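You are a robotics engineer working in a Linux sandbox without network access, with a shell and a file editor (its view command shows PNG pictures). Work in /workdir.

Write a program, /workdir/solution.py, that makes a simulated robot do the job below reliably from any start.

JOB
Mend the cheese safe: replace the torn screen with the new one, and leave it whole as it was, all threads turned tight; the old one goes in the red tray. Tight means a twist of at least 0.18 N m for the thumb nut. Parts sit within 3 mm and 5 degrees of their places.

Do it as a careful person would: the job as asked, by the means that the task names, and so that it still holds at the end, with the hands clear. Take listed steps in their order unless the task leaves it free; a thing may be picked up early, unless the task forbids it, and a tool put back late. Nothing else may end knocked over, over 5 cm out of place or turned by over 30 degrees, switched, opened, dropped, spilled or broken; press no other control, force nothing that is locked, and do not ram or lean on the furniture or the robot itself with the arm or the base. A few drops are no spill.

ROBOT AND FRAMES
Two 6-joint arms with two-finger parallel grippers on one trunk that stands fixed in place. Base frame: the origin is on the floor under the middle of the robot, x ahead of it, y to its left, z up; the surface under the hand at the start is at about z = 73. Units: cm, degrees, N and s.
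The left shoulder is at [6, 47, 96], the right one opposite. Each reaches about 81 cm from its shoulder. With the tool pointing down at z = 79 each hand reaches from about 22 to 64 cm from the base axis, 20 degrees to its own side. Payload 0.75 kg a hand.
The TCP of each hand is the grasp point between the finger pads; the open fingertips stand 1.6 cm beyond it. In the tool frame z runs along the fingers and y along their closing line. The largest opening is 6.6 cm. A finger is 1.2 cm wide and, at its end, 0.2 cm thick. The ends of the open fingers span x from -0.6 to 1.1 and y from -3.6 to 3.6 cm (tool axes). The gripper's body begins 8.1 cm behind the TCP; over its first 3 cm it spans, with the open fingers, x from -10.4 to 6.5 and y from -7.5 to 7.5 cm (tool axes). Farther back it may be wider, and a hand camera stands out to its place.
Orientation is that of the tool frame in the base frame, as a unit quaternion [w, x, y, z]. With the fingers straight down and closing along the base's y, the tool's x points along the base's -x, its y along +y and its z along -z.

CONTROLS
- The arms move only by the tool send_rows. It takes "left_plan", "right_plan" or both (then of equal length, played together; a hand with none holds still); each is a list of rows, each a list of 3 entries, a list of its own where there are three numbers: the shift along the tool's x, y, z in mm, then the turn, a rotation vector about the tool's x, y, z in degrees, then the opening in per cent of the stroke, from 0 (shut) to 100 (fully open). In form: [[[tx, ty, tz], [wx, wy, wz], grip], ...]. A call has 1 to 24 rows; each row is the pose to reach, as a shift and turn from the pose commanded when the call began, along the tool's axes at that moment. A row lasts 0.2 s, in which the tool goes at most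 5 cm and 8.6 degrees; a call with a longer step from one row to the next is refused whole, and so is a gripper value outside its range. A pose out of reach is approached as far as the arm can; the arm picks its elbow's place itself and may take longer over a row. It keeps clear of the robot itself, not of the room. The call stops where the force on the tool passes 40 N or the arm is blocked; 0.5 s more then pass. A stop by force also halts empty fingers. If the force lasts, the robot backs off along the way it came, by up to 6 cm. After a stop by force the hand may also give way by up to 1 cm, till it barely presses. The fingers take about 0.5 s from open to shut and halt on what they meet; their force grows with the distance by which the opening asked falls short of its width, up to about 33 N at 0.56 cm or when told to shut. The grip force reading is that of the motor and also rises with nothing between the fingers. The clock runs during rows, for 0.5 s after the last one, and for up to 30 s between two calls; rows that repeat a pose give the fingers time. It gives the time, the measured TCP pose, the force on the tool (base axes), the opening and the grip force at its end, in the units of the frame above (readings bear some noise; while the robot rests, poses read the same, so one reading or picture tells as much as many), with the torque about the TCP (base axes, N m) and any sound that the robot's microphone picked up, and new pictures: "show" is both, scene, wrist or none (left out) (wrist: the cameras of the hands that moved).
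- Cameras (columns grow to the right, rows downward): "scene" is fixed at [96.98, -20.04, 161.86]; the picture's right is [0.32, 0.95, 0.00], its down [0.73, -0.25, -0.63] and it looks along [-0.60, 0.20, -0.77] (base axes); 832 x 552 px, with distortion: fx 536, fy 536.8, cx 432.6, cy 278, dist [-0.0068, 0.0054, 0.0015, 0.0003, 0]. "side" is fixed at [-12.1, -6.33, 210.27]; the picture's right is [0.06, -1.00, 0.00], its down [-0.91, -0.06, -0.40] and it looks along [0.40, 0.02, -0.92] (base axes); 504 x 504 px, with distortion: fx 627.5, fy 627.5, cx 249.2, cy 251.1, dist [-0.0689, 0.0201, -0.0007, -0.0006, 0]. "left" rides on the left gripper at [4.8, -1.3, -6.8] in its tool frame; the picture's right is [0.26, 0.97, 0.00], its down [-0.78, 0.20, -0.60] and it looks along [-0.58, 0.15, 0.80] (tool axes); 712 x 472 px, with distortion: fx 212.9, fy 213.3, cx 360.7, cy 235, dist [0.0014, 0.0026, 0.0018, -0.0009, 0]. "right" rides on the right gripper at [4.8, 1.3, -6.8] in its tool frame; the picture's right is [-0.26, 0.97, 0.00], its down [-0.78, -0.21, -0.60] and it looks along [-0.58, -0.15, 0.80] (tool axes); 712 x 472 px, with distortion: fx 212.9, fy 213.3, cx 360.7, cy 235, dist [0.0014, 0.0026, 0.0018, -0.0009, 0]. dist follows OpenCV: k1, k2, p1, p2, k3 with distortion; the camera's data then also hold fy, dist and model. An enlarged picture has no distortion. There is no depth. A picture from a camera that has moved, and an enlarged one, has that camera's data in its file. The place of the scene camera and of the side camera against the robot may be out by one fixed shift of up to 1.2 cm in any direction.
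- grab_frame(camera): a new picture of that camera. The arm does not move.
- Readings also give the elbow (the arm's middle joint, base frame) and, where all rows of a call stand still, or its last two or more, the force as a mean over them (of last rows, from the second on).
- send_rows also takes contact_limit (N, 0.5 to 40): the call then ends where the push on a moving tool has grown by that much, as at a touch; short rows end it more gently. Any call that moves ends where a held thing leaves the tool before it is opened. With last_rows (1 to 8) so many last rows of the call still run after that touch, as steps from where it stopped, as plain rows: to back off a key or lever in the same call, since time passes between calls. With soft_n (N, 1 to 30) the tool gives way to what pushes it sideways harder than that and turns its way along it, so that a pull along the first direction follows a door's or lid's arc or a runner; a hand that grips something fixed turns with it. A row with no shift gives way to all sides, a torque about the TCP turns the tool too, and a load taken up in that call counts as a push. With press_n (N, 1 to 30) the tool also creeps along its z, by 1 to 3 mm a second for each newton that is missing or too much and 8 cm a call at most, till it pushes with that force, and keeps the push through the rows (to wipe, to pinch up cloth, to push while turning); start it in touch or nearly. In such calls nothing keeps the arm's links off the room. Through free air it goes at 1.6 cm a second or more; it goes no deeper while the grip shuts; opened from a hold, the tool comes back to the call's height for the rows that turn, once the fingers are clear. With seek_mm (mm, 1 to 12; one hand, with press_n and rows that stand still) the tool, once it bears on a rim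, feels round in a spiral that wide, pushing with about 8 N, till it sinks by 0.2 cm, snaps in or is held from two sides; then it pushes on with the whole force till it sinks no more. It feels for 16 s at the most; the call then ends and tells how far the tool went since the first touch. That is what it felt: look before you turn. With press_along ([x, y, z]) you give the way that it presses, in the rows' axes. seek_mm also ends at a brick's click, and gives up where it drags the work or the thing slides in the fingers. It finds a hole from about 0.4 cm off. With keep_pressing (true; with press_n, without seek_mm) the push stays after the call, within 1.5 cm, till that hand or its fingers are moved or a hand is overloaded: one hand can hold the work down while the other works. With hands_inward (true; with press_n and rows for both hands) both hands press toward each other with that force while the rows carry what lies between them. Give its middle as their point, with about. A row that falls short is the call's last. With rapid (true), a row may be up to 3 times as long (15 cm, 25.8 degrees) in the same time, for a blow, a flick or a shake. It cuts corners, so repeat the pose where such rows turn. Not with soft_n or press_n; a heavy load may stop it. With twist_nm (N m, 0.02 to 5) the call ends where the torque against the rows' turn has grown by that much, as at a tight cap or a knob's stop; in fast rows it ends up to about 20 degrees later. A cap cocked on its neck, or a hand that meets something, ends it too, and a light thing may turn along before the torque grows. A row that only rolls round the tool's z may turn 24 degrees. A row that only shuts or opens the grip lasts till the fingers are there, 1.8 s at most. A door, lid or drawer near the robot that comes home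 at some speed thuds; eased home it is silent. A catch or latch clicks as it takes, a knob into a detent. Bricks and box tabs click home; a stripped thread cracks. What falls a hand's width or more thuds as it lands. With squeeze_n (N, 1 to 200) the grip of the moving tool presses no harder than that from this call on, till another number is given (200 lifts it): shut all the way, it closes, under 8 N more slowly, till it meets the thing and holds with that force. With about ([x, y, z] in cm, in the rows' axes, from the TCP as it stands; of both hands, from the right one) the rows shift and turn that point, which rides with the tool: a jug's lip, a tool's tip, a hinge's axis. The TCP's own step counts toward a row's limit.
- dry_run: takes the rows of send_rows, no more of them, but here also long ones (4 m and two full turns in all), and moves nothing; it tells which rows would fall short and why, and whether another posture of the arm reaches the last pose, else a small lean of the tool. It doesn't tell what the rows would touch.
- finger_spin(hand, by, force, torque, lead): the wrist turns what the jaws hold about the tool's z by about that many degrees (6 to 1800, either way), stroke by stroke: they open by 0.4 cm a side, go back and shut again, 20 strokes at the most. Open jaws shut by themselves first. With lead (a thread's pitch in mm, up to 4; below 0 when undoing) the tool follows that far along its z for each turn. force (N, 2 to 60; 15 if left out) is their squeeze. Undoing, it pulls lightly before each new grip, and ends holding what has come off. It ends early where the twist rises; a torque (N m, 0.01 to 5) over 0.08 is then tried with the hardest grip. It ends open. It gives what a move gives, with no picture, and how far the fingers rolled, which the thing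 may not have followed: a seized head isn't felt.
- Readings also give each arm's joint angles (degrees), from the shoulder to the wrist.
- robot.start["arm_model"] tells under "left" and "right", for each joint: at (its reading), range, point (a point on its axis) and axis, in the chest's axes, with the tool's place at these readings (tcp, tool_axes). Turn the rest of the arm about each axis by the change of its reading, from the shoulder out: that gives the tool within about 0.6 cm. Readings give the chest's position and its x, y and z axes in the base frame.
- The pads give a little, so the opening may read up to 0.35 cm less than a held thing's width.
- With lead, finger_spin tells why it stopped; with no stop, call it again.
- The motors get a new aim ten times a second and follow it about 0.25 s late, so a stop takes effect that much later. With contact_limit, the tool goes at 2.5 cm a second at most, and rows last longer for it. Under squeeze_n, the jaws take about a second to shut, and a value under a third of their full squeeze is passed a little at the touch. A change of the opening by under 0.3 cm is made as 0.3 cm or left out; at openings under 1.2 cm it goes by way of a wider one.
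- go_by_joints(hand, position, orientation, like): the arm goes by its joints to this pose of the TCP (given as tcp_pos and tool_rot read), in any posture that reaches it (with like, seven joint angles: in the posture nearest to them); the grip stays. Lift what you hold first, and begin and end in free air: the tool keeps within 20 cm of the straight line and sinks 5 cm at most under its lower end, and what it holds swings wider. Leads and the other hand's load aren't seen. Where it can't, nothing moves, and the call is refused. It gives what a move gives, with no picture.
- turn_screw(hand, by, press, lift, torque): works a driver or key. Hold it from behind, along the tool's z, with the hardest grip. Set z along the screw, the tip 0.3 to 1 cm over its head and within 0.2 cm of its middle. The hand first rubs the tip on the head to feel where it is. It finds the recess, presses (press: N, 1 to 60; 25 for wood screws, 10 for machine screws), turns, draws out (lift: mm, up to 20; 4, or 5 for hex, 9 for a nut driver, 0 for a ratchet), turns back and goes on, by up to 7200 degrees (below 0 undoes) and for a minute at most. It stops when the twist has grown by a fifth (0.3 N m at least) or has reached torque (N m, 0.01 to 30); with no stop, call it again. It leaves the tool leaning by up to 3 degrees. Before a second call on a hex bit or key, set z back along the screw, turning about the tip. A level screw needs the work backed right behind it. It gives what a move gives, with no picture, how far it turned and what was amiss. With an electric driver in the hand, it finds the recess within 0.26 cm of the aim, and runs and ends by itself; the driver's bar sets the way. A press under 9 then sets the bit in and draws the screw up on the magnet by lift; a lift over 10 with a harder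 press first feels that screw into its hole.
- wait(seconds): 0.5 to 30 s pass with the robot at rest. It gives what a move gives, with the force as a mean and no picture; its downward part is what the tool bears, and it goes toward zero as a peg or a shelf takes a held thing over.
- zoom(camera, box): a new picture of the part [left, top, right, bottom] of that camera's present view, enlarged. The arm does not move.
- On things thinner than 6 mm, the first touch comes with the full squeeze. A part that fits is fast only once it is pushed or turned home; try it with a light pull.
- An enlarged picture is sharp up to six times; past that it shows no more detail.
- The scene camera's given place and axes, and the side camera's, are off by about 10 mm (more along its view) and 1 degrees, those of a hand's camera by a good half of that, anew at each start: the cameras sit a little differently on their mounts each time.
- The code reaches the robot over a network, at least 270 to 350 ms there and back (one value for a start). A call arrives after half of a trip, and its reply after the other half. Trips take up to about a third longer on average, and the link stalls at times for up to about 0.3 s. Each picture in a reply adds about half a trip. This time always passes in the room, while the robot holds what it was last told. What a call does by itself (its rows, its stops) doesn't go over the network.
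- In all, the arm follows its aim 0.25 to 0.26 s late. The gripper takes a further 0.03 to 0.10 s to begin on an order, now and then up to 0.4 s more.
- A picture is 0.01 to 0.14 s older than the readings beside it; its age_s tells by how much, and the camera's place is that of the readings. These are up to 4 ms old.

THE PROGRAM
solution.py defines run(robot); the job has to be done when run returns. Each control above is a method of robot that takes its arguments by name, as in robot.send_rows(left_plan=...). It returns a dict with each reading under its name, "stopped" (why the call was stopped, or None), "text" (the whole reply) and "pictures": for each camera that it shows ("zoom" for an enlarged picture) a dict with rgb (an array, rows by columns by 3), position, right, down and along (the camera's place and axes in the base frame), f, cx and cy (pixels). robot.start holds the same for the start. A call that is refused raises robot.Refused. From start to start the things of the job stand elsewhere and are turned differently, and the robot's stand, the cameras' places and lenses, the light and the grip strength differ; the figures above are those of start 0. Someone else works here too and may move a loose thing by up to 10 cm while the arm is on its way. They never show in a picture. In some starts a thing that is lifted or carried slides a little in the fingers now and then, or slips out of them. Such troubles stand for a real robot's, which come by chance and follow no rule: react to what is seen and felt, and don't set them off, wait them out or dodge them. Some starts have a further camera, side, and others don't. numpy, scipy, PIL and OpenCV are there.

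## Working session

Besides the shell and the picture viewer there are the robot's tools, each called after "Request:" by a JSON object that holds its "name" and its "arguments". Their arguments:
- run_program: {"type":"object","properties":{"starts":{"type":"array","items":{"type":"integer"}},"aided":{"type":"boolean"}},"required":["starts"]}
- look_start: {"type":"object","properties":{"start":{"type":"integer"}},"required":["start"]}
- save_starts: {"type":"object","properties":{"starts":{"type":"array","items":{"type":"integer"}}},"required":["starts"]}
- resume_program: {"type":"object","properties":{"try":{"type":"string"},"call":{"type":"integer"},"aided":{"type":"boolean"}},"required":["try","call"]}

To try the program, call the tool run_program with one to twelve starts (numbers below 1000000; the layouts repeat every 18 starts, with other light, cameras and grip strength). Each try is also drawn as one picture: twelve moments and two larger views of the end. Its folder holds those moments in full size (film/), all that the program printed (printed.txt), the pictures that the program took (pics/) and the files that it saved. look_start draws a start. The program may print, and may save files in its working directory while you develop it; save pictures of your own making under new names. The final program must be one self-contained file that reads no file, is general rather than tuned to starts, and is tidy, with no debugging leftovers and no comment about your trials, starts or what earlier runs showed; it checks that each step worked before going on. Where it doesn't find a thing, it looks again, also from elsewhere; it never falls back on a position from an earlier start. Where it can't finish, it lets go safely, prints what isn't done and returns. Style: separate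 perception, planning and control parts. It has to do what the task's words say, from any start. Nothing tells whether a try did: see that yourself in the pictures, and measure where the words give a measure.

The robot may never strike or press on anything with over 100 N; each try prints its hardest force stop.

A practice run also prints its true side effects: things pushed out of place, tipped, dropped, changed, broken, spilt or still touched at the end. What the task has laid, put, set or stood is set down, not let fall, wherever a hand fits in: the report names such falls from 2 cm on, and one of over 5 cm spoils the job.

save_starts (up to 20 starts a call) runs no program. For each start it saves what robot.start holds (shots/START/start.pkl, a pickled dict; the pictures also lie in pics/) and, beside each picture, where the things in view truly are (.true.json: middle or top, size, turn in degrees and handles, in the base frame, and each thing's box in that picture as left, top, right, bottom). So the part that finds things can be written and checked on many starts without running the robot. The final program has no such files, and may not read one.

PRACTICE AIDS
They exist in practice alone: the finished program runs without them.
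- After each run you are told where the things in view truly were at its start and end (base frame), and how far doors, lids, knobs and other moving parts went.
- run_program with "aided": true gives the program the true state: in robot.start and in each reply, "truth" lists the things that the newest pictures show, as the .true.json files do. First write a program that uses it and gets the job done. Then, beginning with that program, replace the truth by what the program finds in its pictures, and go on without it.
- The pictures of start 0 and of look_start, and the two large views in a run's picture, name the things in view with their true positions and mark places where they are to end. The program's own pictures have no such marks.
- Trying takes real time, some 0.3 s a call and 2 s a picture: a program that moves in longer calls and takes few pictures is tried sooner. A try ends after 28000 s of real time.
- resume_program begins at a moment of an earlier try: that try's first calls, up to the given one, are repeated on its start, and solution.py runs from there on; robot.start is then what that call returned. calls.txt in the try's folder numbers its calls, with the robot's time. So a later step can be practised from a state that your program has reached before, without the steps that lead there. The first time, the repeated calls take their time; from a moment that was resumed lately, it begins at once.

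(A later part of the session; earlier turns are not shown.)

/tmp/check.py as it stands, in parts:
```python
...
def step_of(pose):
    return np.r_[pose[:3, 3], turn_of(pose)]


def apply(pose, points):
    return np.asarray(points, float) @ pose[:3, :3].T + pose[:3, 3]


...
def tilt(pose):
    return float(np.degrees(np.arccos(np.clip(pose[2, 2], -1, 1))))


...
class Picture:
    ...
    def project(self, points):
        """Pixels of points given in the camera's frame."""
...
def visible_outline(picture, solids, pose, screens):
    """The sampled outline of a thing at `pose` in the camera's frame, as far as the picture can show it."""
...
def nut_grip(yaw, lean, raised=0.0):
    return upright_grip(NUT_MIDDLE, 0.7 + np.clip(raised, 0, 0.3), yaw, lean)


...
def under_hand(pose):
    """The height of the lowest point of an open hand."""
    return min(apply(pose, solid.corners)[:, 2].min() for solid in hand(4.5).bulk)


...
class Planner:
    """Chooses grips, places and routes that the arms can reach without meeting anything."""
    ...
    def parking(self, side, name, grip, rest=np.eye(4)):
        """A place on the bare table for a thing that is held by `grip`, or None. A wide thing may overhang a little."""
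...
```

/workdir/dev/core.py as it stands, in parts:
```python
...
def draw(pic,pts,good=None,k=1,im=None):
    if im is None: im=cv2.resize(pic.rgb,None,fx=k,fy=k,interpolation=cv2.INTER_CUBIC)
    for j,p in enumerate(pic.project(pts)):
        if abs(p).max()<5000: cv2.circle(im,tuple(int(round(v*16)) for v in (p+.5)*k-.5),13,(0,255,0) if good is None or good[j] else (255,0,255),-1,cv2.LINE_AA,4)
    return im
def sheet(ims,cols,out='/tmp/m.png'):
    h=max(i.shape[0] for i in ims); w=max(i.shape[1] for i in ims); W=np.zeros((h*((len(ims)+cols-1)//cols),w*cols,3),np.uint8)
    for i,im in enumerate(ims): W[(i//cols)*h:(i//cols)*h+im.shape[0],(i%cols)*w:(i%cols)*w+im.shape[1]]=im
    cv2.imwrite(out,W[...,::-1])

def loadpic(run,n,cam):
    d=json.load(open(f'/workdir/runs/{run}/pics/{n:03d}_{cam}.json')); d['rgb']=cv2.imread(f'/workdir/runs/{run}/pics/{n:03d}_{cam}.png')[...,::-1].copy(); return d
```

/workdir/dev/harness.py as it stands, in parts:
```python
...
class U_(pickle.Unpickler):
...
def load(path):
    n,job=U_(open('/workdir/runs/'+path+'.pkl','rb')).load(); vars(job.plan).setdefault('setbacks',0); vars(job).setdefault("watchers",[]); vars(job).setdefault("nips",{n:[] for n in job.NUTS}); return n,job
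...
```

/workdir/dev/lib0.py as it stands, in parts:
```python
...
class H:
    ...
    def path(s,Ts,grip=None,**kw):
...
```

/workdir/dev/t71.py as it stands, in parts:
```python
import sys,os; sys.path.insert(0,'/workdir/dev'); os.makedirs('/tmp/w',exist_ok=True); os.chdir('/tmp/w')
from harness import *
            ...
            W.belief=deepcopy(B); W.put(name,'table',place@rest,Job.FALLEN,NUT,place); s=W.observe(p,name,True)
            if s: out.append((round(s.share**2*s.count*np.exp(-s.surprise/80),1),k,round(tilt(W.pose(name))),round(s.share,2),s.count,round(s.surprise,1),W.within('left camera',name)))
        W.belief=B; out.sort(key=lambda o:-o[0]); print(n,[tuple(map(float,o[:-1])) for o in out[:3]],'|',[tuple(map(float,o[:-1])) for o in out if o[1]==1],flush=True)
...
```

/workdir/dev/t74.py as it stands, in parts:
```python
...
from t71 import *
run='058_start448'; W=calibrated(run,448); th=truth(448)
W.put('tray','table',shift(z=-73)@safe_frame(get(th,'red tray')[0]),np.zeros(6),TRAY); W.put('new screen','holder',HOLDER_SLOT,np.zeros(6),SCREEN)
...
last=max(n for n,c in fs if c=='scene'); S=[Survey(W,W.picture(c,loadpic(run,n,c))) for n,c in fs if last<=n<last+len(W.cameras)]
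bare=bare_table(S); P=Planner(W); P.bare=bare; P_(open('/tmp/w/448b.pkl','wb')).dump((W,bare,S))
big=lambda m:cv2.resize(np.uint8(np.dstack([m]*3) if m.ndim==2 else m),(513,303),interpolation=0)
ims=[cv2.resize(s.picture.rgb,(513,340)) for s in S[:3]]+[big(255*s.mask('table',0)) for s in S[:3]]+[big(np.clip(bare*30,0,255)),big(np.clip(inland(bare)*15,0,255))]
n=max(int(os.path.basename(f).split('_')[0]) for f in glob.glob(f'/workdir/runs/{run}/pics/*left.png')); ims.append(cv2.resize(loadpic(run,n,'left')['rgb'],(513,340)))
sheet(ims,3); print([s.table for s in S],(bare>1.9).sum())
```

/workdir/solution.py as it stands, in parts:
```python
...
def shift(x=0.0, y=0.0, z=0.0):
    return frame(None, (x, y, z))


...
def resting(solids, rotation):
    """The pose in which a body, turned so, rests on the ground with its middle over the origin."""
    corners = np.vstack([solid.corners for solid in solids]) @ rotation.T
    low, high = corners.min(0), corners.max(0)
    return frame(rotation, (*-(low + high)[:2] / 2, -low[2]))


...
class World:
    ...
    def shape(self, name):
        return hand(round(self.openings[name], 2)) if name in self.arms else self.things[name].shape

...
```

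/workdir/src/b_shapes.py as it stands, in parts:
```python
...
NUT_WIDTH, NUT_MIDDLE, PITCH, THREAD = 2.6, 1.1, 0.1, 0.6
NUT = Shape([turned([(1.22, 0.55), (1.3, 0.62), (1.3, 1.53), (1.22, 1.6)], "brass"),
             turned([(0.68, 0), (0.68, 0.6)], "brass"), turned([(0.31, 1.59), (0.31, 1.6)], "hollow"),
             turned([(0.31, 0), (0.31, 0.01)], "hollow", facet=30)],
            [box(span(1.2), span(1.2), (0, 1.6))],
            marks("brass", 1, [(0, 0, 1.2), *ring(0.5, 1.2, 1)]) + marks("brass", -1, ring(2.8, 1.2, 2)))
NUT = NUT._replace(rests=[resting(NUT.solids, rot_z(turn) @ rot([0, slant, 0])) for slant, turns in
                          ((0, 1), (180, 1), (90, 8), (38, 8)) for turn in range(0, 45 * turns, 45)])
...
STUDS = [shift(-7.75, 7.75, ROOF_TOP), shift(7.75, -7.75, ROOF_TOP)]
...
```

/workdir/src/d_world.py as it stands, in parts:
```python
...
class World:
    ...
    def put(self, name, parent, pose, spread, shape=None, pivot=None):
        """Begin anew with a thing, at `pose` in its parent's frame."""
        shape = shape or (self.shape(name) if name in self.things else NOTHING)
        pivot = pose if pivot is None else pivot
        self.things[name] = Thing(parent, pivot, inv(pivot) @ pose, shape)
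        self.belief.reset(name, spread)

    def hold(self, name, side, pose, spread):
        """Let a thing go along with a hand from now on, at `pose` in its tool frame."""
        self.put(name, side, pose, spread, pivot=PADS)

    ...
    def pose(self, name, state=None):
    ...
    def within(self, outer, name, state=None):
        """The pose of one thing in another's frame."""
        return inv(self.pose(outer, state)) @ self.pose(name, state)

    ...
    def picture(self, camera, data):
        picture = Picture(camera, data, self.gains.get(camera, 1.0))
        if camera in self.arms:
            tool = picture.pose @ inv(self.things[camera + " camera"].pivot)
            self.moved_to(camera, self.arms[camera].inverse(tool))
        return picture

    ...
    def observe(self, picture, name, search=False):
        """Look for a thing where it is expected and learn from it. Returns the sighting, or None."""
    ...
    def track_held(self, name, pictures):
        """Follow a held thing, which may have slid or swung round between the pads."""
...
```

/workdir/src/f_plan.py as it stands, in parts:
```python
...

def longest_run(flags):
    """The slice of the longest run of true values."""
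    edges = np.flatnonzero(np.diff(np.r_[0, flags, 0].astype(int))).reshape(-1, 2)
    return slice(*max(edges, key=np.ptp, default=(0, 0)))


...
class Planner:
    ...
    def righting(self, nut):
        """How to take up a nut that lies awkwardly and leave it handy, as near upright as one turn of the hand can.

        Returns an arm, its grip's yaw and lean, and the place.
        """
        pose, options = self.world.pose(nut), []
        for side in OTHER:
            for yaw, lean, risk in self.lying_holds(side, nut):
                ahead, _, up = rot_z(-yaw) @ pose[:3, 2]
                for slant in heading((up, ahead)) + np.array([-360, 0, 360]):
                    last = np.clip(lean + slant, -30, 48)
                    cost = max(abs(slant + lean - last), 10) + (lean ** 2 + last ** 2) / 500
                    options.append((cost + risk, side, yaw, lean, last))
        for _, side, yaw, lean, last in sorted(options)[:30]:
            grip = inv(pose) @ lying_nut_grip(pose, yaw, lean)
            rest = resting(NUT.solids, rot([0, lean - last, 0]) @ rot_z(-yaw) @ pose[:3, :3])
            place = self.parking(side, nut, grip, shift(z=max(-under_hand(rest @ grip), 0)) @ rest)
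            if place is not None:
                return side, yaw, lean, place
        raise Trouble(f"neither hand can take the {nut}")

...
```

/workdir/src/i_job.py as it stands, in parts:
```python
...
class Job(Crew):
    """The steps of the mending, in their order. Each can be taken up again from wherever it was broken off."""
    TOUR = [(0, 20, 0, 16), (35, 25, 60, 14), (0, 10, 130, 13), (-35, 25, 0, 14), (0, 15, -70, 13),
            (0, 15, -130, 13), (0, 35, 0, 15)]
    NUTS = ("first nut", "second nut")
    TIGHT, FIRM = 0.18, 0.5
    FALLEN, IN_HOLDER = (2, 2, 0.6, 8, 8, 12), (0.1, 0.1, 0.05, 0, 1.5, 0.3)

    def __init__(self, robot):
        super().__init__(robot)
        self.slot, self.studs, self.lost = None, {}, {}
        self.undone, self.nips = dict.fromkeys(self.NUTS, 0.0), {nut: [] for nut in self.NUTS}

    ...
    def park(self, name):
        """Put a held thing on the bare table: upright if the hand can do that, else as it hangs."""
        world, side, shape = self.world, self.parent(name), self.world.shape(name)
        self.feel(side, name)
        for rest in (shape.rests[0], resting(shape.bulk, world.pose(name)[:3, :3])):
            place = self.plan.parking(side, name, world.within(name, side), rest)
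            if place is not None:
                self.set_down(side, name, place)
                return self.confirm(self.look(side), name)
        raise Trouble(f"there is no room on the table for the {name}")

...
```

```bash
cd /workdir; grep -n "def track_held" -A42 src/d_world.py | cut -d- -f2-; ls runs/058_start448/pics | tail -24 | tr '\n' ' '
cat > dev/t75.py <<'E'
import sys; sys.path.insert(0,'/workdir/dev')
from t71 import *
W,bare,S=U_(open('/tmp/w/448b.pkl','rb')).load(); P=Planner(W); P.bare=bare; run='058_start448'; name='first nut'
ns=sorted(int(os.path.basename(f).split('_')[0]) for f in glob.glob(f'/workdir/runs/{run}/pics/*left.png'))[-8:]
W.put(name,'safe',STUDS[0],np.zeros(6),NUT); W.openings['left']=NUT_WIDTH-0.1; ims=[]
for i,n in enumerate(ns):
    p=W.picture('left',loadpic(run,n,'left'))
    if i==0: W.hold(name,'left',inv(nut_grip(0,30,1)),(0.15,0.2,0.15,1.5,1.5,1.5))
    elif i==1: print(W.observe(p,name))
    else: W.track_held(name,[p])
    g=W.within(name,'left'); print(n,np.round(step_of(inv(g)),2),round(under_hand(g),2),tilt(W.pose(name)),flush=True)
    o=W.within('left camera',name); c=(p.project(o[:3,3])*4).astype(int)
    im=draw(p,apply(o,visible_outline(p,NUT.solids,o,[]).points),k=4); ims.append(im[c[1]-190:c[1]+190,c[0]-190:c[0]+190])
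sheet(ims,4); import time; t=time.time(); print(P.parking('left',name,g),time.time()-t)
E
timeout 200 python dev/t75.py; grep -n "def sheet" -A8 dev/harness.py
```

```text
283:    def track_held(self, name, pictures):
        """Follow a held thing, which may have slid or swung round between the pads."""
        side, shape = self.things[name].parent, self.shape(name)
        pose = inv(PADS) @ between_pads(self.within(side, name), shape)
        ways = [(0, self.IN_HAND), (0, self.SLID)]
        ways += [(way * swing, self.IN_HAND) for swing in (6, 12, 20, 30, 45, 60) for way in (-1, 1)]
        return self.choose(name, pictures, [(side, PADS @ frame(rot([0, swing, 0])) @ pose, spread, shape, PADS,
                                             spread is not self.IN_HAND) for swing, spread in ways], 0.65, 0.975)


202_left.json 202_left.png 206_left.json 206_left.png 211_left.json 211_left.png 218_left.json 218_left.png 223_left.json 223_left.png 226_left.json 226_left.png 234_left.json 234_left.png 236_left.json 236_left.png 238_left.json 238_left.png 240_left.json 240_left.png 242_left.json 242_left.png 244_left.json 244_left.png 223 [   0.83    0.      1.71    0.   -150.     -0.  ] 0.1 5.840619471322294
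None
226 [   0.83   -0.      1.71    0.   -150.     -0.  ] 0.1 5.397496761922679
234 [   0.42   -0.01    1.34   -0.   -147.24    0.03] -0.43 2.22971089483844
236 [   0.43   -0.01    1.32   -0.01 -147.03    0.04] -0.44 2.066456216582852
238 [   0.44   -0.01    1.32   -0.02 -146.75    0.03] -0.44 1.837366352528925
240 [   0.44   -0.      1.31   -0.02 -146.49    0.04] -0.45 1.6321675850780915
242 [   0.45   -0.01    1.3    -0.03 -146.25    0.04] -0.45 1.4522006364760087
244 [   0.46   -0.01    1.29   -0.04 -146.04    0.04] -0.46 1.2873041464369555
None 0.0013651847839355469
```

```bash
cd /workdir; grep -rn "def sheet" -A8 dev/*.py | head -12; ls -t /tmp/w/*.png /tmp/*.png 2>/dev/null | head -3; grep -n "def upright_grip" -A10 src/f_plan.py; grep -n "NUT_MIDDLE\|NUT_WIDTH" src/b_shapes.py; grep -n "^NUT\b" -B8 -A4 src/b_shapes.py; grep -n "    def go" -A26 src/g_control.py
```

```text
dev/core.py:22:def sheet(ims,cols,out='/tmp/m.png'):
dev/core.py-23-    h=max(i.shape[0] for i in ims); w=max(i.shape[1] for i in ims); W=np.zeros((h*((len(ims)+cols-1)//cols),w*cols,3),np.uint8)
dev/core.py-24-    for i,im in enumerate(ims): W[(i//cols)*h:(i//cols)*h+im.shape[0],(i%cols)*w:(i%cols)*w+im.shape[1]]=im
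dev/core.py-25-    cv2.imwrite(out,W[...,::-1])
dev/core.py-26-
dev/core.py-27-def loadpic(run,n,cam):
dev/core.py-28-    d=json.load(open(f'/workdir/runs/{run}/pics/{n:03d}_{cam}.json')); d['rgb']=cv2.imread(f'/workdir/runs/{run}/pics/{n:03d}_{cam}.png')[...,::-1].copy(); return d
/tmp/m.png
/tmp/c279.png
/tmp/c273.png
22:def upright_grip(height, deep, yaw, lean):
23-    """A hand's pose on an upright part: the pads at `height`, the fingertips `deep` below that."""
24-    aside, corner = 0.2 + abs(lean) / 400, 0.78 if lean > 0 else -0.23
25-    reach = (deep - (corner - aside) * np.sin(np.radians(lean))) / np.cos(np.radians(lean))
26-    return frame(pointing(yaw, lean), (0, 0, height)) @ shift(-aside, 0, reach - FINGER_END)
27-
28-
29-def nut_grip(yaw, lean, raised=0.0):
30-    return upright_grip(NUT_MIDDLE, 0.7 + np.clip(raised, 0, 0.3), yaw, lean)
31-
32-
132:NUT_WIDTH, NUT_MIDDLE, PITCH, THREAD = 2.6, 1.1, 0.1, 0.6
125-PADS = shift(0.27, 0, 1.0)
126-HAND_BODY = [Solid([[x, y, z] for x, z in ((3, -9), (3, -7.4), (5.6, -6.1), (6.6, -7.6), (6.2, -9))
127-                    for y in span(2.6)]),
128-             box((-4, 3.5), span(7.5), (-15, -8.1)), box((-11.8, -4), span(2.8), (-15, -8.1)),
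129-             box(span(3.5), span(3.5), (-24, -15))]
130-
131-# A nut's, the roof's and a screen's frames have their origin in the middle of the underside.
132-NUT_WIDTH, NUT_MIDDLE, PITCH, THREAD = 2.6, 1.1, 0.1, 0.6
133:NUT = Shape([turned([(1.22, 0.55), (1.3, 0.62), (1.3, 1.53), (1.22, 1.6)], "brass"),
134-             turned([(0.68, 0), (0.68, 0.6)], "brass"), turned([(0.31, 1.59), (0.31, 1.6)], "hollow"),
135-             turned([(0.31, 0), (0.31, 0.01)], "hollow", facet=30)],
136-            [box(span(1.2), span(1.2), (0, 1.6))],
137-            marks("brass", 1, [(0, 0, 1.2), *ring(0.5, 1.2, 1)]) + marks("brass", -1, ring(2.8, 1.2, 2)))
138:NUT = NUT._replace(rests=[resting(NUT.solids, rot_z(turn) @ rot([0, slant, 0])) for slant, turns in
139-                          ((0, 1), (180, 1), (90, 8), (38, 8)) for turn in range(0, 45 * turns, 45)])
140-
141-KNOB_WIDTH, KNOB_MIDDLE = 2.7, 3.1
142-ROOF = Shape([box(span(9.6), span(9.6), (0, 1), "white"), box(span(9.6), span(9.6), (0.99, 1), "white"),
129:    def go(self, pose, pace=2.0, **options):
130-        """A straight move, at `pace` cm a row at the most."""
131-        start = self.pose
132-        step = step_of(inv(start) @ pose)
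133-        count = int(max(norm(step[:3]) / pace, norm(step[3:]) / 6.8)) + 1
134-        self.follow([blend(start, pose, (row + 1) / count) for row in range(count)], **options)
135-
136-    def rise(self, height, pace=2.0, **options):
137-        self.go(shift(z=height) @ self.pose, pace, **options)
138-
139-    def draw_up(self, height, pace):
140-        """Lift something out of its seat, making up for its weight."""
141-        target = shift(z=height) @ self.pose
142-        self.go(target, pace, free=False)
143-        self.settle(target, 0.3, 0.25)
144-
145-    def settle(self, pose, across=0.07, upright=0.15, rounds=5):
146-        """Correct what friction has left of a move through free air."""
147-        for _ in range(rounds):
148-            error = pose[:3, 3] - self.pose[:3, 3]
149-            if norm(error[:2]) < across and abs(error[2]) < upright and norm(turn_of(pose @ inv(self.pose))) < 0.7:
150-                break
151-            short = self.joints_for(pose) - self.joints
152-            short *= abs(short) > 0.05
153-            way = np.where(short, np.sign(short), self.way)
154-            aim = self.kinematics.inverse(self.command) + 0.9 * short + 0.8 * (way - self.way) * self.stick
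155-            self.way = way
```

View /tmp/m.png

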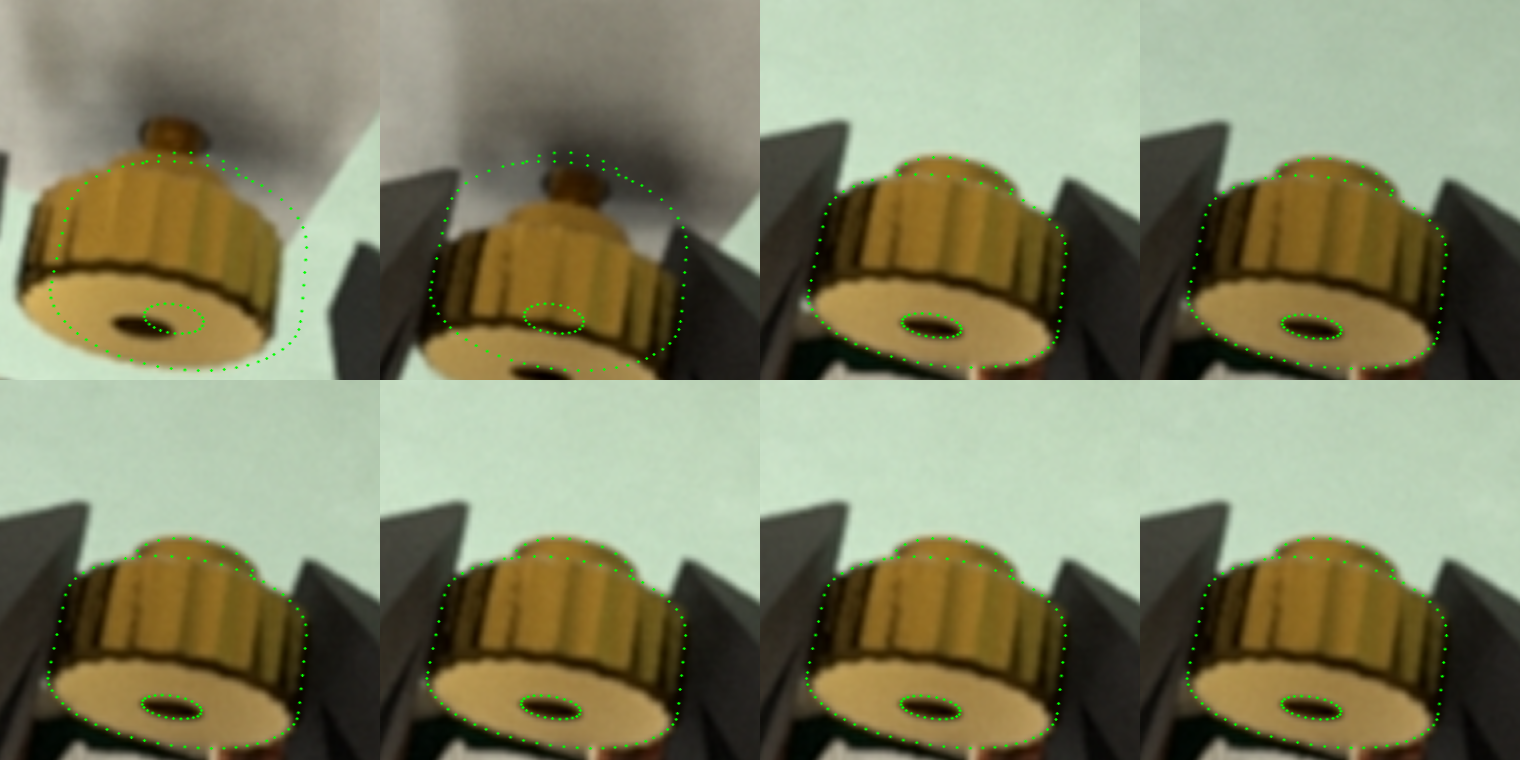

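```bash
cd /workdir; python - <<'E'
import re
def sub(f,a,b):
    s=open(f).read(); assert s.count(a)==1,(f,a,s.count(a)); open(f,'w').write(s.replace(a,b))
sub('src/f_plan.py','''def longest_run(flags):''','''def on_fingertips(rest, grip):
    """A thing's pose at rest, raised by the little that the fingers which hold it reach down past it."""
    return shift(z=np.clip(-under_hand(rest @ grip), 0, 1.5)) @ rest


def longest_run(flags):''')
sub('src/f_plan.py','''shift(z=max(-under_hand(rest @ grip), 0)) @ rest)''','''on_fingertips(rest, grip))''')
sub('src/i_job.py','''        for rest in (shape.rests[0], resting(shape.bulk, world.pose(name)[:3, :3])):
            place = self.plan.parking(side, name, world.within(name, side), rest)
''','''        grip, rests = world.within(name, side), [shape.rests[0], resting(shape.bulk, world.pose(name)[:3, :3])]
        for rest in rests + [on_fingertips(rest, grip) for rest in rests]:
            place = self.plan.parking(side, name, grip, rest)
''')
E
cat >> dev/t75.py <<'E'
pl=P.parking('left',name,g,on_fingertips(NUT.rests[0],g)); print(np.round(step_of(pl),2),under_hand(pl@g),W.pose('table')[2,3])
E
python dev/build.py solution.py; diff bak/solution_057.py solution.py; python -m pyflakes solution.py 2>&1 | head; python -c "import solution; print('ok')"; timeout 100 python dev/t75.py | tail -2
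for d in runs/058_start*; do echo $d $(stat -c %y $(ls -tr $d/pics/* | head -1) | cut -c12-19) $(stat -c %y $d/printed.txt | cut -c12-19) $(wc -l < $d/calls.txt); done; nproc
```

```text
unused ['run']
undefined []
unknown attrs []
long [] lines 2537
1122a1123,1127
> def on_fingertips(rest, grip):
>     """A thing's pose at rest, raised by the little that the fingers which hold it reach down past it."""
>     return shift(z=np.clip(-under_hand(rest @ grip), 0, 1.5)) @ rest
> 
> 
1343c1348
<             place = self.parking(side, nut, grip, shift(z=max(-under_hand(rest @ grip), 0)) @ rest)
---
>             place = self.parking(side, nut, grip, on_fingertips(rest, grip))
2169,2170c2174,2176
<         for rest in (shape.rests[0], resting(shape.bulk, world.pose(name)[:3, :3])):
<             place = self.plan.parking(side, name, world.within(name, side), rest)
---
>         grip, rests = world.within(name, side), [shape.rests[0], resting(shape.bulk, world.pose(name)[:3, :3])]
>         for rest in rests + [on_fingertips(rest, grip) for rest in rests]:
>             place = self.plan.parking(side, name, grip, rest)
python3.13: No module named pyflakes
ok
None 0.0013053417205810547
[ 40.   33.   73.4   0.    0.  -60. ] 72.94664739377896 72.94664739377896
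runs/058_start437 00:00:00 08:16:58 769
runs/058_start440 00:00:00 08:07:21 684
runs/058_start441 00:00:00 08:13:22 788
runs/058_start442 00:00:00 08:12:46 697
runs/058_start443 00:00:00 08:09:26 699
runs/058_start444 00:00:00 08:18:00 937
runs/058_start445 00:00:00 08:16:44 790
runs/058_start446 00:00:00 08:22:10 770
runs/058_start447 00:00:00 08:12:38 765
runs/058_start448 00:00:00 07:44:39 210
runs/058_start449 00:00:00 08:17:40 798
runs/058_start450 00:00:00 08:25:30 935
2
```

```bash
cd /workdir; cp solution.py bak/solution_059.py; cp -r src bak/src_21; ls -l --time-style=full-iso bak/*.py | tail -8 | cut -c24-; for r in 046 047 048 049 050 051 052 053 054 055 056 057 058; do ds=$(ls -d runs/${r}_* 2>/dev/null); [ -z "$ds" ] && continue; echo $r n=$(echo $ds | wc -w) born=$(for d in $ds; do stat -c %w $d | cut -c6-19; done | sort | head -1) ends=$(for d in $ds; do stat -c %y $d/printed.txt | cut -c12-19; done | sort | sed -n '1p;$p' | tr '\n' ' ') calls=$(for d in $ds; do wc -l < $d/calls.txt; done | sort -n | tail -1); done
```

```text
t 122705 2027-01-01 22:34:45.779373694 +0000 bak/solution_033.py
t 125397 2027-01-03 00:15:25.515221571 +0000 bak/solution_051.py
t 126839 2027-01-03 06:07:10.155264291 +0000 bak/solution_055.py
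t 126864 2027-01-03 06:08:02.725603988 +0000 bak/solution_056.py
t 127381 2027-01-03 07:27:12.217326617 +0000 bak/solution_057.py
t 127648 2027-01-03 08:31:04.792197751 +0000 bak/solution_059.py
t 122375 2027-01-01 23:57:57.387024948 +0000 bak/solution_11.py
t 122863 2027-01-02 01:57:55.649843156 +0000 bak/solution_12.py
046 n=1 born=01-02 21:14:43 ends=11:32:41 11:32:41 calls=671
047 n=1 born=01-02 21:25:23 ends=21:25:24 21:25:24 calls=649
048 n=1 born=01-02 22:06:53 ends=22:06:53 22:06:53 calls=625
049 n=1 born=01-02 22:42:58 ends=23:18:25 23:18:25 calls=585
050 n=1 born=01-02 23:19:52 ends=23:19:53 23:19:53 calls=635
051 n=12 born=01-03 00:16:20 ends=01:02:25 01:36:20 calls=1141
052 n=8 born=01-03 01:45:37 ends=01:45:37 02:09:04 calls=660
053 n=1 born=01-03 02:52:47 ends=02:52:47 02:52:47 calls=466
054 n=8 born=01-03 03:29:56 ends=03:29:56 03:55:48 calls=642
055 n=12 born=01-03 04:24:08 ends=05:06:31 05:58:30 calls=1467
056 n=12 born=01-03 06:08:51 ends=06:53:27 07:15:32 calls=1015
058 n=12 born=01-03 07:27:28 ends=07:44:39 08:25:30 calls=937
```

Request:
{"name": "run_program", "arguments": {"starts": [448,451,452,453,454,455,456,457,458], "aided": false}}

```text
start 448: the program ran to its end; ended at 2436 s after 1077 calls; force stops 0; side effects: none; picture: runs/060_start448/film.png
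truly, at the start (base frame, cm): cheese safe middle [42.5, 11.2, 81.8], turned -56.0 degrees; new screen middle [52.7, 38.9, 80.4], turned -65.0 degrees; fly screen middle [46.7, 5.1, 81.6], turned 34.0 degrees; fly screen middle [48.6, 15.3, 81.6], turned -56.0 degrees; fly screen middle [38.3, 17.3, 81.6], turned 34.0 degrees; safe roof middle [42.5, 11.2, 90.2], turned -56.0 degrees; thumb nut middle [31.7, 13.2, 90.0], turned -56.0 degrees; thumb nut middle [53.3, 9.2, 90.0], turned -56.0 degrees; torn screen middle [36.4, 7.0, 81.6], turned -56.0 degrees; scrap tray top [43.6, -19.1, 73.4], turned -126.0 degrees; screen holder middle [52.7, 38.9, 74.5], turned -65.0 degrees; red tray middle [43.6, -19.1, 74.2], turned -126.0 degrees
truly, at the end (base frame, cm): cheese safe middle [43.9, 12.4, 81.8], turned -53.0 degrees; new screen middle [38.0, 7.9, 81.6], turned -53.0 degrees; fly screen middle [48.4, 6.5, 81.6], turned 37.0 degrees; fly screen middle [49.8, 16.9, 81.6], turned -52.0 degrees; fly screen middle [39.4, 18.4, 81.6], turned 37.0 degrees; safe roof middle [44.0, 12.4, 90.2], turned -52.0 degrees; thumb nut middle [33.1, 13.9, 90.0], turned -100.0 degrees; thumb nut middle [54.8, 11.0, 90.0], turned 174.0 degrees; torn screen middle [42.7, -18.6, 73.7], turned -36.0 degrees; scrap tray top [43.7, -19.1, 73.4], turned -125.0 degrees; red tray middle [43.7, -19.1, 74.2], turned -125.0 degrees; screen holder middle [52.9, 39.0, 74.5], turned -65.0 degrees
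The cheese safe is mended.

start 451: the program ran to its end; ended at 1986 s after 906 calls; force stops 0; side effects: none; picture: runs/060_start451/film.png
truly, at the start (base frame, cm): cheese safe middle [47.0, 7.0, 81.8], turned -87.0 degrees; new screen middle [54.6, 33.5, 80.4], turned -86.0 degrees; fly screen middle [47.4, -0.4, 81.6], turned 3.0 degrees; fly screen middle [54.4, 7.4, 81.6], turned -87.0 degrees; fly screen middle [46.7, 14.4, 81.6], turned 3.0 degrees; safe roof middle [47.0, 7.0, 90.2], turned -87.0 degrees; thumb nut middle [38.9, 14.4, 90.0], turned -87.0 degrees; thumb nut middle [55.2, -0.3, 90.0], turned -87.0 degrees; torn screen middle [39.6, 6.7, 81.6], turned -87.0 degrees; scrap tray top [57.3, -19.4, 73.4], turned -68.0 degrees; screen holder middle [54.6, 33.5, 74.5], turned -86.0 degrees
truly, at the end (base frame, cm): cheese safe middle [47.7, 6.5, 81.8], turned -90.0 degrees; new screen middle [40.2, 6.5, 81.6], turned -90.0 degrees; fly screen middle [47.7, -0.9, 81.6], turned 0.0 degrees; fly screen middle [55.0, 6.5, 81.6], turned -90.0 degrees; fly screen middle [47.7, 13.9, 81.6], turned 0.0 degrees; safe roof middle [47.7, 6.5, 90.2], turned -90.0 degrees; thumb nut middle [39.9, 14.2, 90.0], turned 87.0 degrees; thumb nut middle [55.4, -1.2, 90.0], turned 3.0 degrees; torn screen middle [59.2, -18.7, 73.7], turned 22.0 degrees; scrap tray top [57.4, -19.3, 73.4], turned -68.0 degrees; screen holder middle [54.1, 33.5, 74.5], turned -86.0 degrees
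The cheese safe is mended.

start 452: the program ran to its end; ended at 1984 s after 956 calls; force stops 0; side effects: none; picture: runs/060_start452/film.png
truly, at the start (base frame, cm): cheese safe middle [43.8, -1.4, 81.8], turned -92.0 degrees; new screen middle [56.6, 30.7, 80.4], turned -98.0 degrees; fly screen middle [43.6, -8.8, 81.6], turned -2.0 degrees; fly screen middle [51.2, -1.6, 81.6], turned -92.0 degrees; fly screen middle [44.0, 6.0, 81.6], turned -2.0 degrees; safe roof middle [43.8, -1.4, 90.2], turned -92.0 degrees; thumb nut middle [36.3, 6.6, 90.0], turned -92.0 degrees; thumb nut middle [51.3, -9.4, 90.0], turned -92.0 degrees; torn screen middle [36.4, -1.2, 81.6], turned -92.0 degrees; scrap tray top [45.5, -25.1, 73.4], turned -88.0 degrees; red tray middle [45.5, -25.1, 74.2], turned -88.0 degrees
truly, at the end (base frame, cm): cheese safe middle [44.1, -2.0, 81.8], turned -88.0 degrees; new screen middle [36.7, -2.2, 81.6], turned -88.0 degrees; fly screen middle [44.4, -9.4, 81.6], turned 2.0 degrees; fly screen middle [51.6, -1.7, 81.6], turned -88.0 degrees; fly screen middle [43.8, 5.4, 81.6], turned 2.0 degrees; safe roof middle [44.2, -1.9, 90.2], turned -88.0 degrees; thumb nut middle [36.1, 5.5, 90.0], turned 112.0 degrees; thumb nut middle [52.2, -9.5, 90.0], turned 116.0 degrees; torn screen middle [46.1, -24.9, 73.7], turned 2.0 degrees; scrap tray top [45.5, -25.1, 73.4], turned -88.0 degrees; red tray middle [45.5, -25.1, 74.2], turned -88.0 degrees
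The cheese safe is mended.

start 453: the program ran to its end; ended at 1696 s after 712 calls; force stops 0; side effects: none; picture: runs/060_start453/film.png
truly, at the start (base frame, cm): cheese safe middle [45.1, -0.1, 81.8], turned -109.0 degrees; new screen middle [57.4, 27.0, 80.4], turned -122.0 degrees; fly screen middle [42.6, -7.1, 81.6], turned -19.0 degrees; fly screen middle [52.1, -2.5, 81.6], turned -109.0 degrees; fly screen middle [47.5, 6.9, 81.6], turned -19.0 degrees; safe roof middle [45.1, -0.1, 90.2], turned -109.0 degrees; thumb nut middle [40.2, 9.7, 90.0], turned -109.0 degrees; thumb nut middle [49.9, -10.0, 90.0], turned -109.0 degrees; torn screen middle [38.1, 2.3, 81.6], turned -109.0 degrees; scrap tray top [58.2, -24.0, 73.4], turned -99.0 degrees; screen holder middle [57.4, 27.0, 74.5], turned -122.0 degrees
truly, at the end (base frame, cm): cheese safe middle [45.6, 0.2, 81.8], turned -112.0 degrees; new screen middle [38.7, 2.9, 81.6], turned -112.0 degrees; fly screen middle [42.9, -6.7, 81.6], turned -22.0 degrees; fly screen middle [52.5, -2.5, 81.6], turned -112.0 degrees; fly screen middle [48.4, 7.1, 81.6], turned -22.0 degrees; safe roof middle [45.7, 0.2, 90.2], turned -112.0 degrees; thumb nut middle [41.3, 10.2, 90.0], turned 37.0 degrees; thumb nut middle [49.9, -9.9, 90.0], turned 110.0 degrees; torn screen middle [58.0, -23.8, 73.7], turned -9.0 degrees; scrap tray top [58.5, -23.9, 73.4], turned -99.0 degrees
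The cheese safe is mended.

start 454: the program ran to its end; ended at 1641 s after 742 calls; force stops 0; side effects: none; picture: runs/060_start454/film.png
truly, at the start (base frame, cm): cheese safe middle [40.3, 8.0, 81.8], turned -96.0 degrees; new screen middle [56.4, 15.2, 80.4], turned -88.0 degrees; fly screen middle [39.5, 0.6, 81.6], turned -6.0 degrees; fly screen middle [47.7, 7.2, 81.6], turned -96.0 degrees; fly screen middle [41.1, 15.4, 81.6], turned -6.0 degrees; safe roof middle [40.3, 8.0, 90.2], turned -96.0 degrees; thumb nut middle [33.5, 16.6, 90.0], turned -96.0 degrees; thumb nut middle [47.1, -0.6, 90.0], turned -96.0 degrees; torn screen middle [33.0, 8.8, 81.6], turned -96.0 degrees; scrap tray top [53.0, -28.4, 73.4], turned -106.0 degrees; red tray middle [53.0, -28.4, 74.2], turned -106.0 degrees; screen holder middle [56.4, 15.2, 74.5], turned -88.0 degrees
truly, at the end (base frame, cm): cheese safe middle [41.0, 8.3, 81.8], turned -97.0 degrees; new screen middle [33.7, 9.2, 81.6], turned -97.0 degrees; fly screen middle [40.0, 0.9, 81.6], turned -7.0 degrees; fly screen middle [48.4, 7.3, 81.6], turned -97.0 degrees; fly screen middle [42.0, 15.6, 81.6], turned -7.0 degrees; safe roof middle [41.0, 8.2, 90.2], turned -97.0 degrees; thumb nut middle [34.3, 16.9, 90.0], turned 127.0 degrees; thumb nut middle [47.7, -0.4, 90.0], turned 85.0 degrees; torn screen middle [52.3, -28.3, 73.7], turned -16.0 degrees; scrap tray top [53.2, -28.5, 73.4], turned -106.0 degrees
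The cheese safe is mended.

start 455: the program ran to its end; ended at 1699 s after 772 calls; force stops 0; side effects: none; picture: runs/060_start455/film.png
truly, at the start (base frame, cm): cheese safe middle [45.6, 6.7, 81.8], turned -106.0 degrees; new screen middle [63.8, 23.2, 80.4], turned -87.0 degrees; fly screen middle [43.5, -0.4, 81.6], turned -16.0 degrees; fly screen middle [52.7, 4.7, 81.6], turned -106.0 degrees; fly screen middle [47.6, 13.8, 81.6], turned -16.0 degrees; safe roof middle [45.6, 6.7, 90.2], turned -106.0 degrees; thumb nut middle [40.2, 16.3, 90.0], turned -106.0 degrees; thumb nut middle [50.9, -2.9, 90.0], turned -106.0 degrees; torn screen middle [38.5, 8.7, 81.6], turned -106.0 degrees; scrap tray top [49.9, -25.6, 73.4], turned -113.0 degrees; red tray middle [49.9, -25.6, 74.2], turned -113.0 degrees
truly, at the end (base frame, cm): cheese safe middle [46.5, 6.4, 81.8], turned -111.0 degrees; new screen middle [39.5, 9.0, 81.6], turned -111.0 degrees; fly screen middle [43.9, -0.6, 81.6], turned -21.0 degrees; fly screen middle [53.4, 3.8, 81.6], turned -110.0 degrees; fly screen middle [49.0, 13.3, 81.6], turned -21.0 degrees; safe roof middle [46.4, 6.4, 90.2], turned -111.0 degrees; thumb nut middle [42.0, 16.4, 90.0], turned 63.0 degrees; thumb nut middle [51.0, -3.6, 90.0], turned 56.0 degrees; torn screen middle [50.2, -26.0, 73.7], turned 67.0 degrees; scrap tray top [50.1, -25.3, 73.4], turned -113.0 degrees; red tray middle [50.1, -25.3, 74.2], turned -113.0 degrees
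The cheese safe is mended.

start 456: the program ran to its end; ended at 1748 s after 778 calls; force stops 0; side effects: none; picture: runs/060_start456/film.png
truly, at the start (base frame, cm): cheese safe middle [40.5, 6.7, 81.8], turned -81.0 degrees; new screen middle [58.5, 30.3, 80.4], turned -95.0 degrees; fly screen middle [41.7, -0.6, 81.6], turned 9.0 degrees; fly screen middle [47.8, 7.9, 81.6], turned -81.0 degrees; fly screen middle [39.3, 14.0, 81.6], turned 9.0 degrees; safe roof middle [40.5, 6.7, 90.2], turned -81.0 degrees; thumb nut middle [31.6, 13.1, 90.0], turned -81.0 degrees; thumb nut middle [49.4, 0.3, 90.0], turned -81.0 degrees; torn screen middle [33.2, 5.5, 81.6], turned -81.0 degrees; scrap tray top [57.5, -24.1, 73.4], turned -86.0 degrees; red tray middle [57.5, -24.1, 74.2], turned -86.0 degrees
truly, at the end (base frame, cm): cheese safe middle [40.4, 6.1, 81.8], turned -74.0 degrees; new screen middle [33.3, 4.0, 81.6], turned -74.0 degrees; fly screen middle [42.5, -1.1, 81.6], turned 16.0 degrees; fly screen middle [47.5, 8.2, 81.6], turned -74.0 degrees; fly screen middle [38.3, 13.2, 81.6], turned 16.0 degrees; safe roof middle [40.4, 6.1, 90.2], turned -73.0 degrees; thumb nut middle [30.8, 11.3, 90.0], turned 118.0 degrees; thumb nut middle [50.0, 0.8, 90.0], turned 54.0 degrees; torn screen middle [58.0, -24.0, 73.7], turned 4.0 degrees; scrap tray top [57.9, -24.0, 73.4], turned -86.0 degrees
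The cheese safe is mended.

start 457: the program ran to its end; ended at 1867 s after 869 calls; force stops 0; side effects: none; picture: runs/060_start457/film.png
truly, at the start (base frame, cm): cheese safe middle [42.9, 3.6, 81.8], turned -69.0 degrees; new screen middle [50.7, 31.7, 80.4], turned -74.0 degrees; fly screen middle [45.5, -3.3, 81.6], turned 21.0 degrees; fly screen middle [49.9, 6.2, 81.6], turned -69.0 degrees; fly screen middle [40.3, 10.5, 81.6], turned 21.0 degrees; safe roof middle [42.9, 3.6, 90.2], turned -69.0 degrees; thumb nut middle [33.0, 8.1, 90.0], turned -69.0 degrees; thumb nut middle [52.9, -0.9, 90.0], turned -69.0 degrees; torn screen middle [36.0, 1.0, 81.6], turned -69.0 degrees; scrap tray top [46.3, -22.8, 73.4], turned -103.0 degrees; red tray middle [46.3, -22.8, 74.2], turned -103.0 degrees; screen holder middle [50.7, 31.7, 74.5], turned -74.0 degrees
truly, at the end (base frame, cm): cheese safe middle [43.2, 2.3, 81.8], turned -66.0 degrees; new screen middle [36.4, -0.7, 81.6], turned -66.0 degrees; fly screen middle [46.2, -4.4, 81.6], turned 24.0 degrees; fly screen middle [49.9, 5.4, 81.6], turned -66.0 degrees; fly screen middle [40.2, 9.0, 81.6], turned 24.0 degrees; safe roof middle [43.2, 2.2, 90.2], turned -66.0 degrees; thumb nut middle [33.0, 6.2, 90.0], turned 9.0 degrees; thumb nut middle [53.5, -1.6, 90.0], turned 19.0 degrees; torn screen middle [47.5, -22.8, 73.7], turned -12.0 degrees; scrap tray top [45.9, -22.7, 73.4], turned -103.0 degrees; screen holder middle [50.6, 31.7, 74.5], turned -73.0 degrees; red tray middle [45.9, -22.7, 74.2], turned -103.0 degrees
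The cheese safe is mended.

start 458: the program ran to its end; ended at 921 s after 398 calls; force stops 0; side effects: safe screen is still touched; picture: runs/060_start458/film.png
truly, at the start (base frame, cm): cheese safe middle [40.0, -1.0, 81.8], turned -115.0 degrees; new screen middle [46.1, 29.5, 80.4], turned -110.0 degrees; fly screen middle [36.8, -7.7, 81.6], turned -25.0 degrees; fly screen middle [46.6, -4.2, 81.6], turned -115.0 degrees; fly screen middle [43.1, 5.6, 81.6], turned -25.0 degrees; safe roof middle [40.0, -1.0, 90.2], turned -115.0 degrees; thumb nut middle [36.3, 9.3, 90.0], turned -115.0 degrees; thumb nut middle [43.6, -11.4, 90.0], turned -115.0 degrees; torn screen middle [33.3, 2.1, 81.6], turned -115.0 degrees; scrap tray top [36.9, -25.9, 73.4], turned -108.0 degrees; red tray middle [36.9, -25.9, 74.2], turned -108.0 degrees; screen holder middle [46.1, 29.5, 74.5], turned -110.0 degrees
truly, at the end (base frame, cm): cheese safe middle [40.0, -1.2, 81.8], turned -115.0 degrees; new screen middle [25.0, 1.4, 77.4], turned -22.0 degrees; fly screen middle [36.8, -7.9, 81.6], turned -25.0 degrees; fly screen middle [46.7, -4.4, 81.6], turned -115.0 degrees; fly screen middle [43.1, 5.5, 81.6], turned -25.0 degrees; safe roof middle [59.6, -41.5, 75.0], turned 179.0 degrees; thumb nut middle [52.4, 16.4, 73.8], turned 139.0 degrees; thumb nut middle [55.9, -23.4, 73.8], turned 100.0 degrees; torn screen middle [36.7, -26.2, 73.7], turned 71.0 degrees; scrap tray top [37.0, -25.7, 73.4], turned -108.0 degrees; red tray middle [37.0, -25.7, 74.2], turned -108.0 degrees; screen holder middle [45.9, 29.6, 74.5], turned -110.0 degrees
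Could not put in the new screen: the new screen has fallen flat, so that the fingers cannot get hold of it.
Not done: put in the new screen; put the roof back; screw the second nut back on; screw the first nut back on; draw the hands clear.
```

View /workdir/runs/060_start458/film.png

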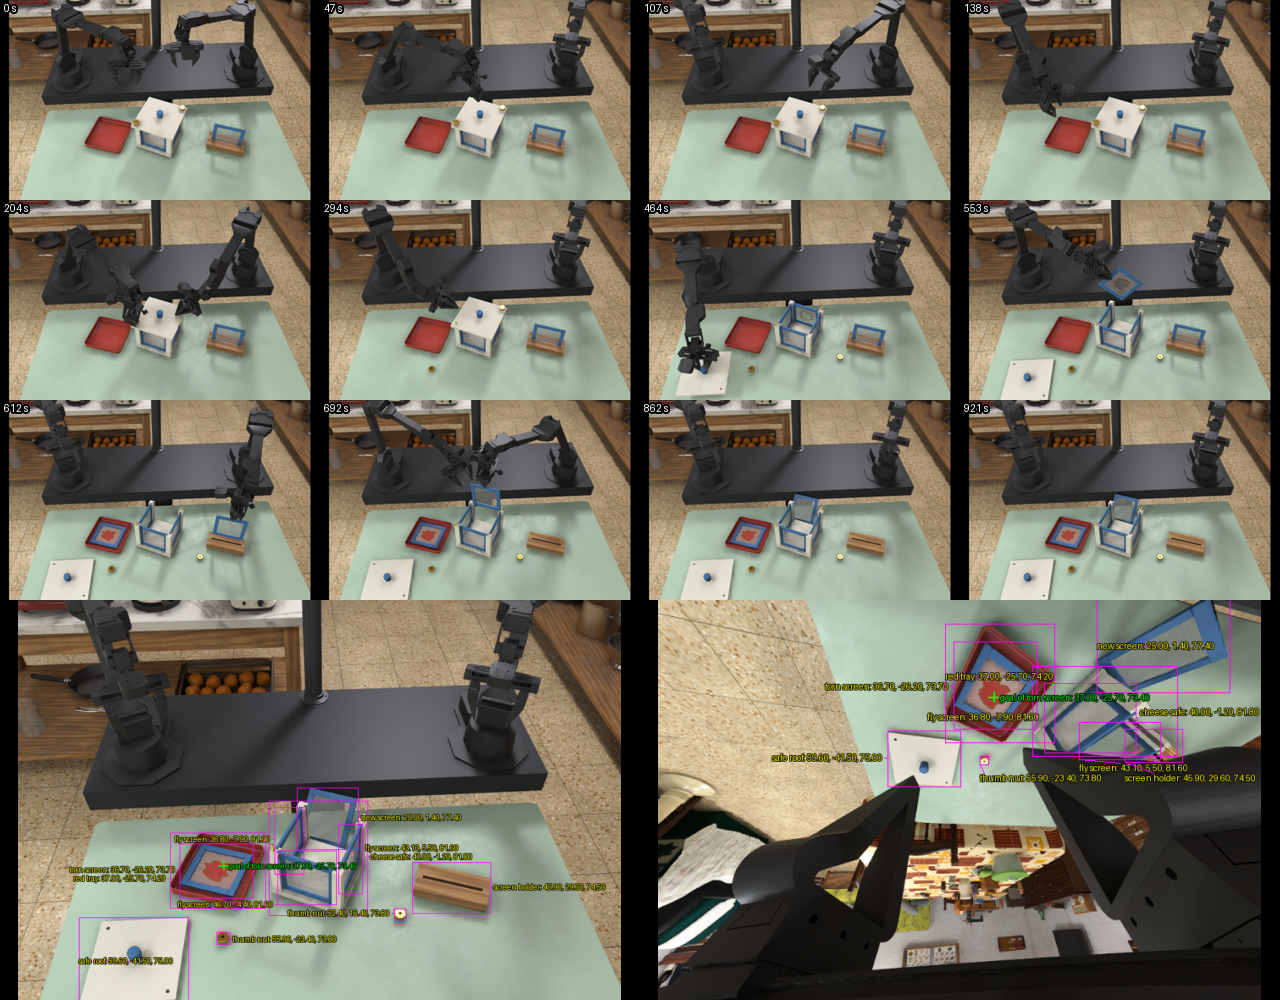

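```bash
cd /workdir; cmp solution.py bak/solution_059.py && echo same; grep -c "NOTE\|open(\|truth" solution.py; grep -n "robot.wait\|\.wait(" solution.py; for d in runs/060_*; do echo $d waits=$(grep -c wait $d/calls.txt); done; tail -62 runs/060_start458/calls.txt | cut -c1-130 | tr '\n' ';'
```

```text
same
0
2018:        world, reply = self.world, self.robot.wait(seconds=0.5)
runs/060_start448 waits=2
runs/060_start451 waits=0
runs/060_start452 waits=0
runs/060_start453 waits=1
runs/060_start454 waits=0
runs/060_start455 waits=1
runs/060_start456 waits=0
runs/060_start457 waits=1
runs/060_start458 waits=5
337 738.5 s grab_frame;338 739.1 s grab_frame;339 745.4 s send_rows;340 745.8 s grab_frame;341 746.3 s grab_frame;342 752.6 s send_rows;343 752.9 s grab_frame;344 753.5 s grab_frame;345 759.7 s send_rows;346 760.0 s grab_frame;347 760.6 s grab_frame;348 766.9 s send_rows;349 767.3 s grab_frame;350 767.8 s grab_frame;351 774.1 s send_rows;352 774.5 s grab_frame;353 775.1 s grab_frame;354 783.9 s send_rows;355 784.3 s grab_frame;356 784.9 s grab_frame;357 791.0 s send_rows;358 792.1 s send_rows;359 792.5 s grab_frame;360 793.1 s grab_frame;361 799.4 s send_rows;362 799.8 s grab_frame;363 800.3 s grab_frame;364 806.5 s send_rows;365 806.9 s grab_frame;366 807.4 s grab_frame;367 816.6 s send_rows;368 817.0 s grab_frame;369 817.5 s grab_frame;370 824.0 s send_rows;371 825.4 s wait;372 827.9 s send_rows;373 832.6 s send_rows;374 835.9 s send_rows;375 836.2 s grab_frame;376 840.0 s send_rows;377 840.4 s grab_frame;378 844.1 s send_rows;379 844.5 s grab_frame;380 862.0 s send_rows;381 863.9 s send_rows;382 864.2 s grab_frame;383 864.8 s grab_frame;384 865.4 s grab_frame;385 866.0 s grab_frame;386 870.3 s send_rows;387 870.7 s grab_frame;388 886.8 s send_rows;389 887.2 s grab_frame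;390 890.9 s send_rows;391 891.4 s grab_frame;392 903.4 s send_rows;393 903.8 s grab_frame;394 912.7 s wait;395 914.1 s wait;396 915.5 s wait;397 916.9 s wait;398 921.0 s send_rows;
```

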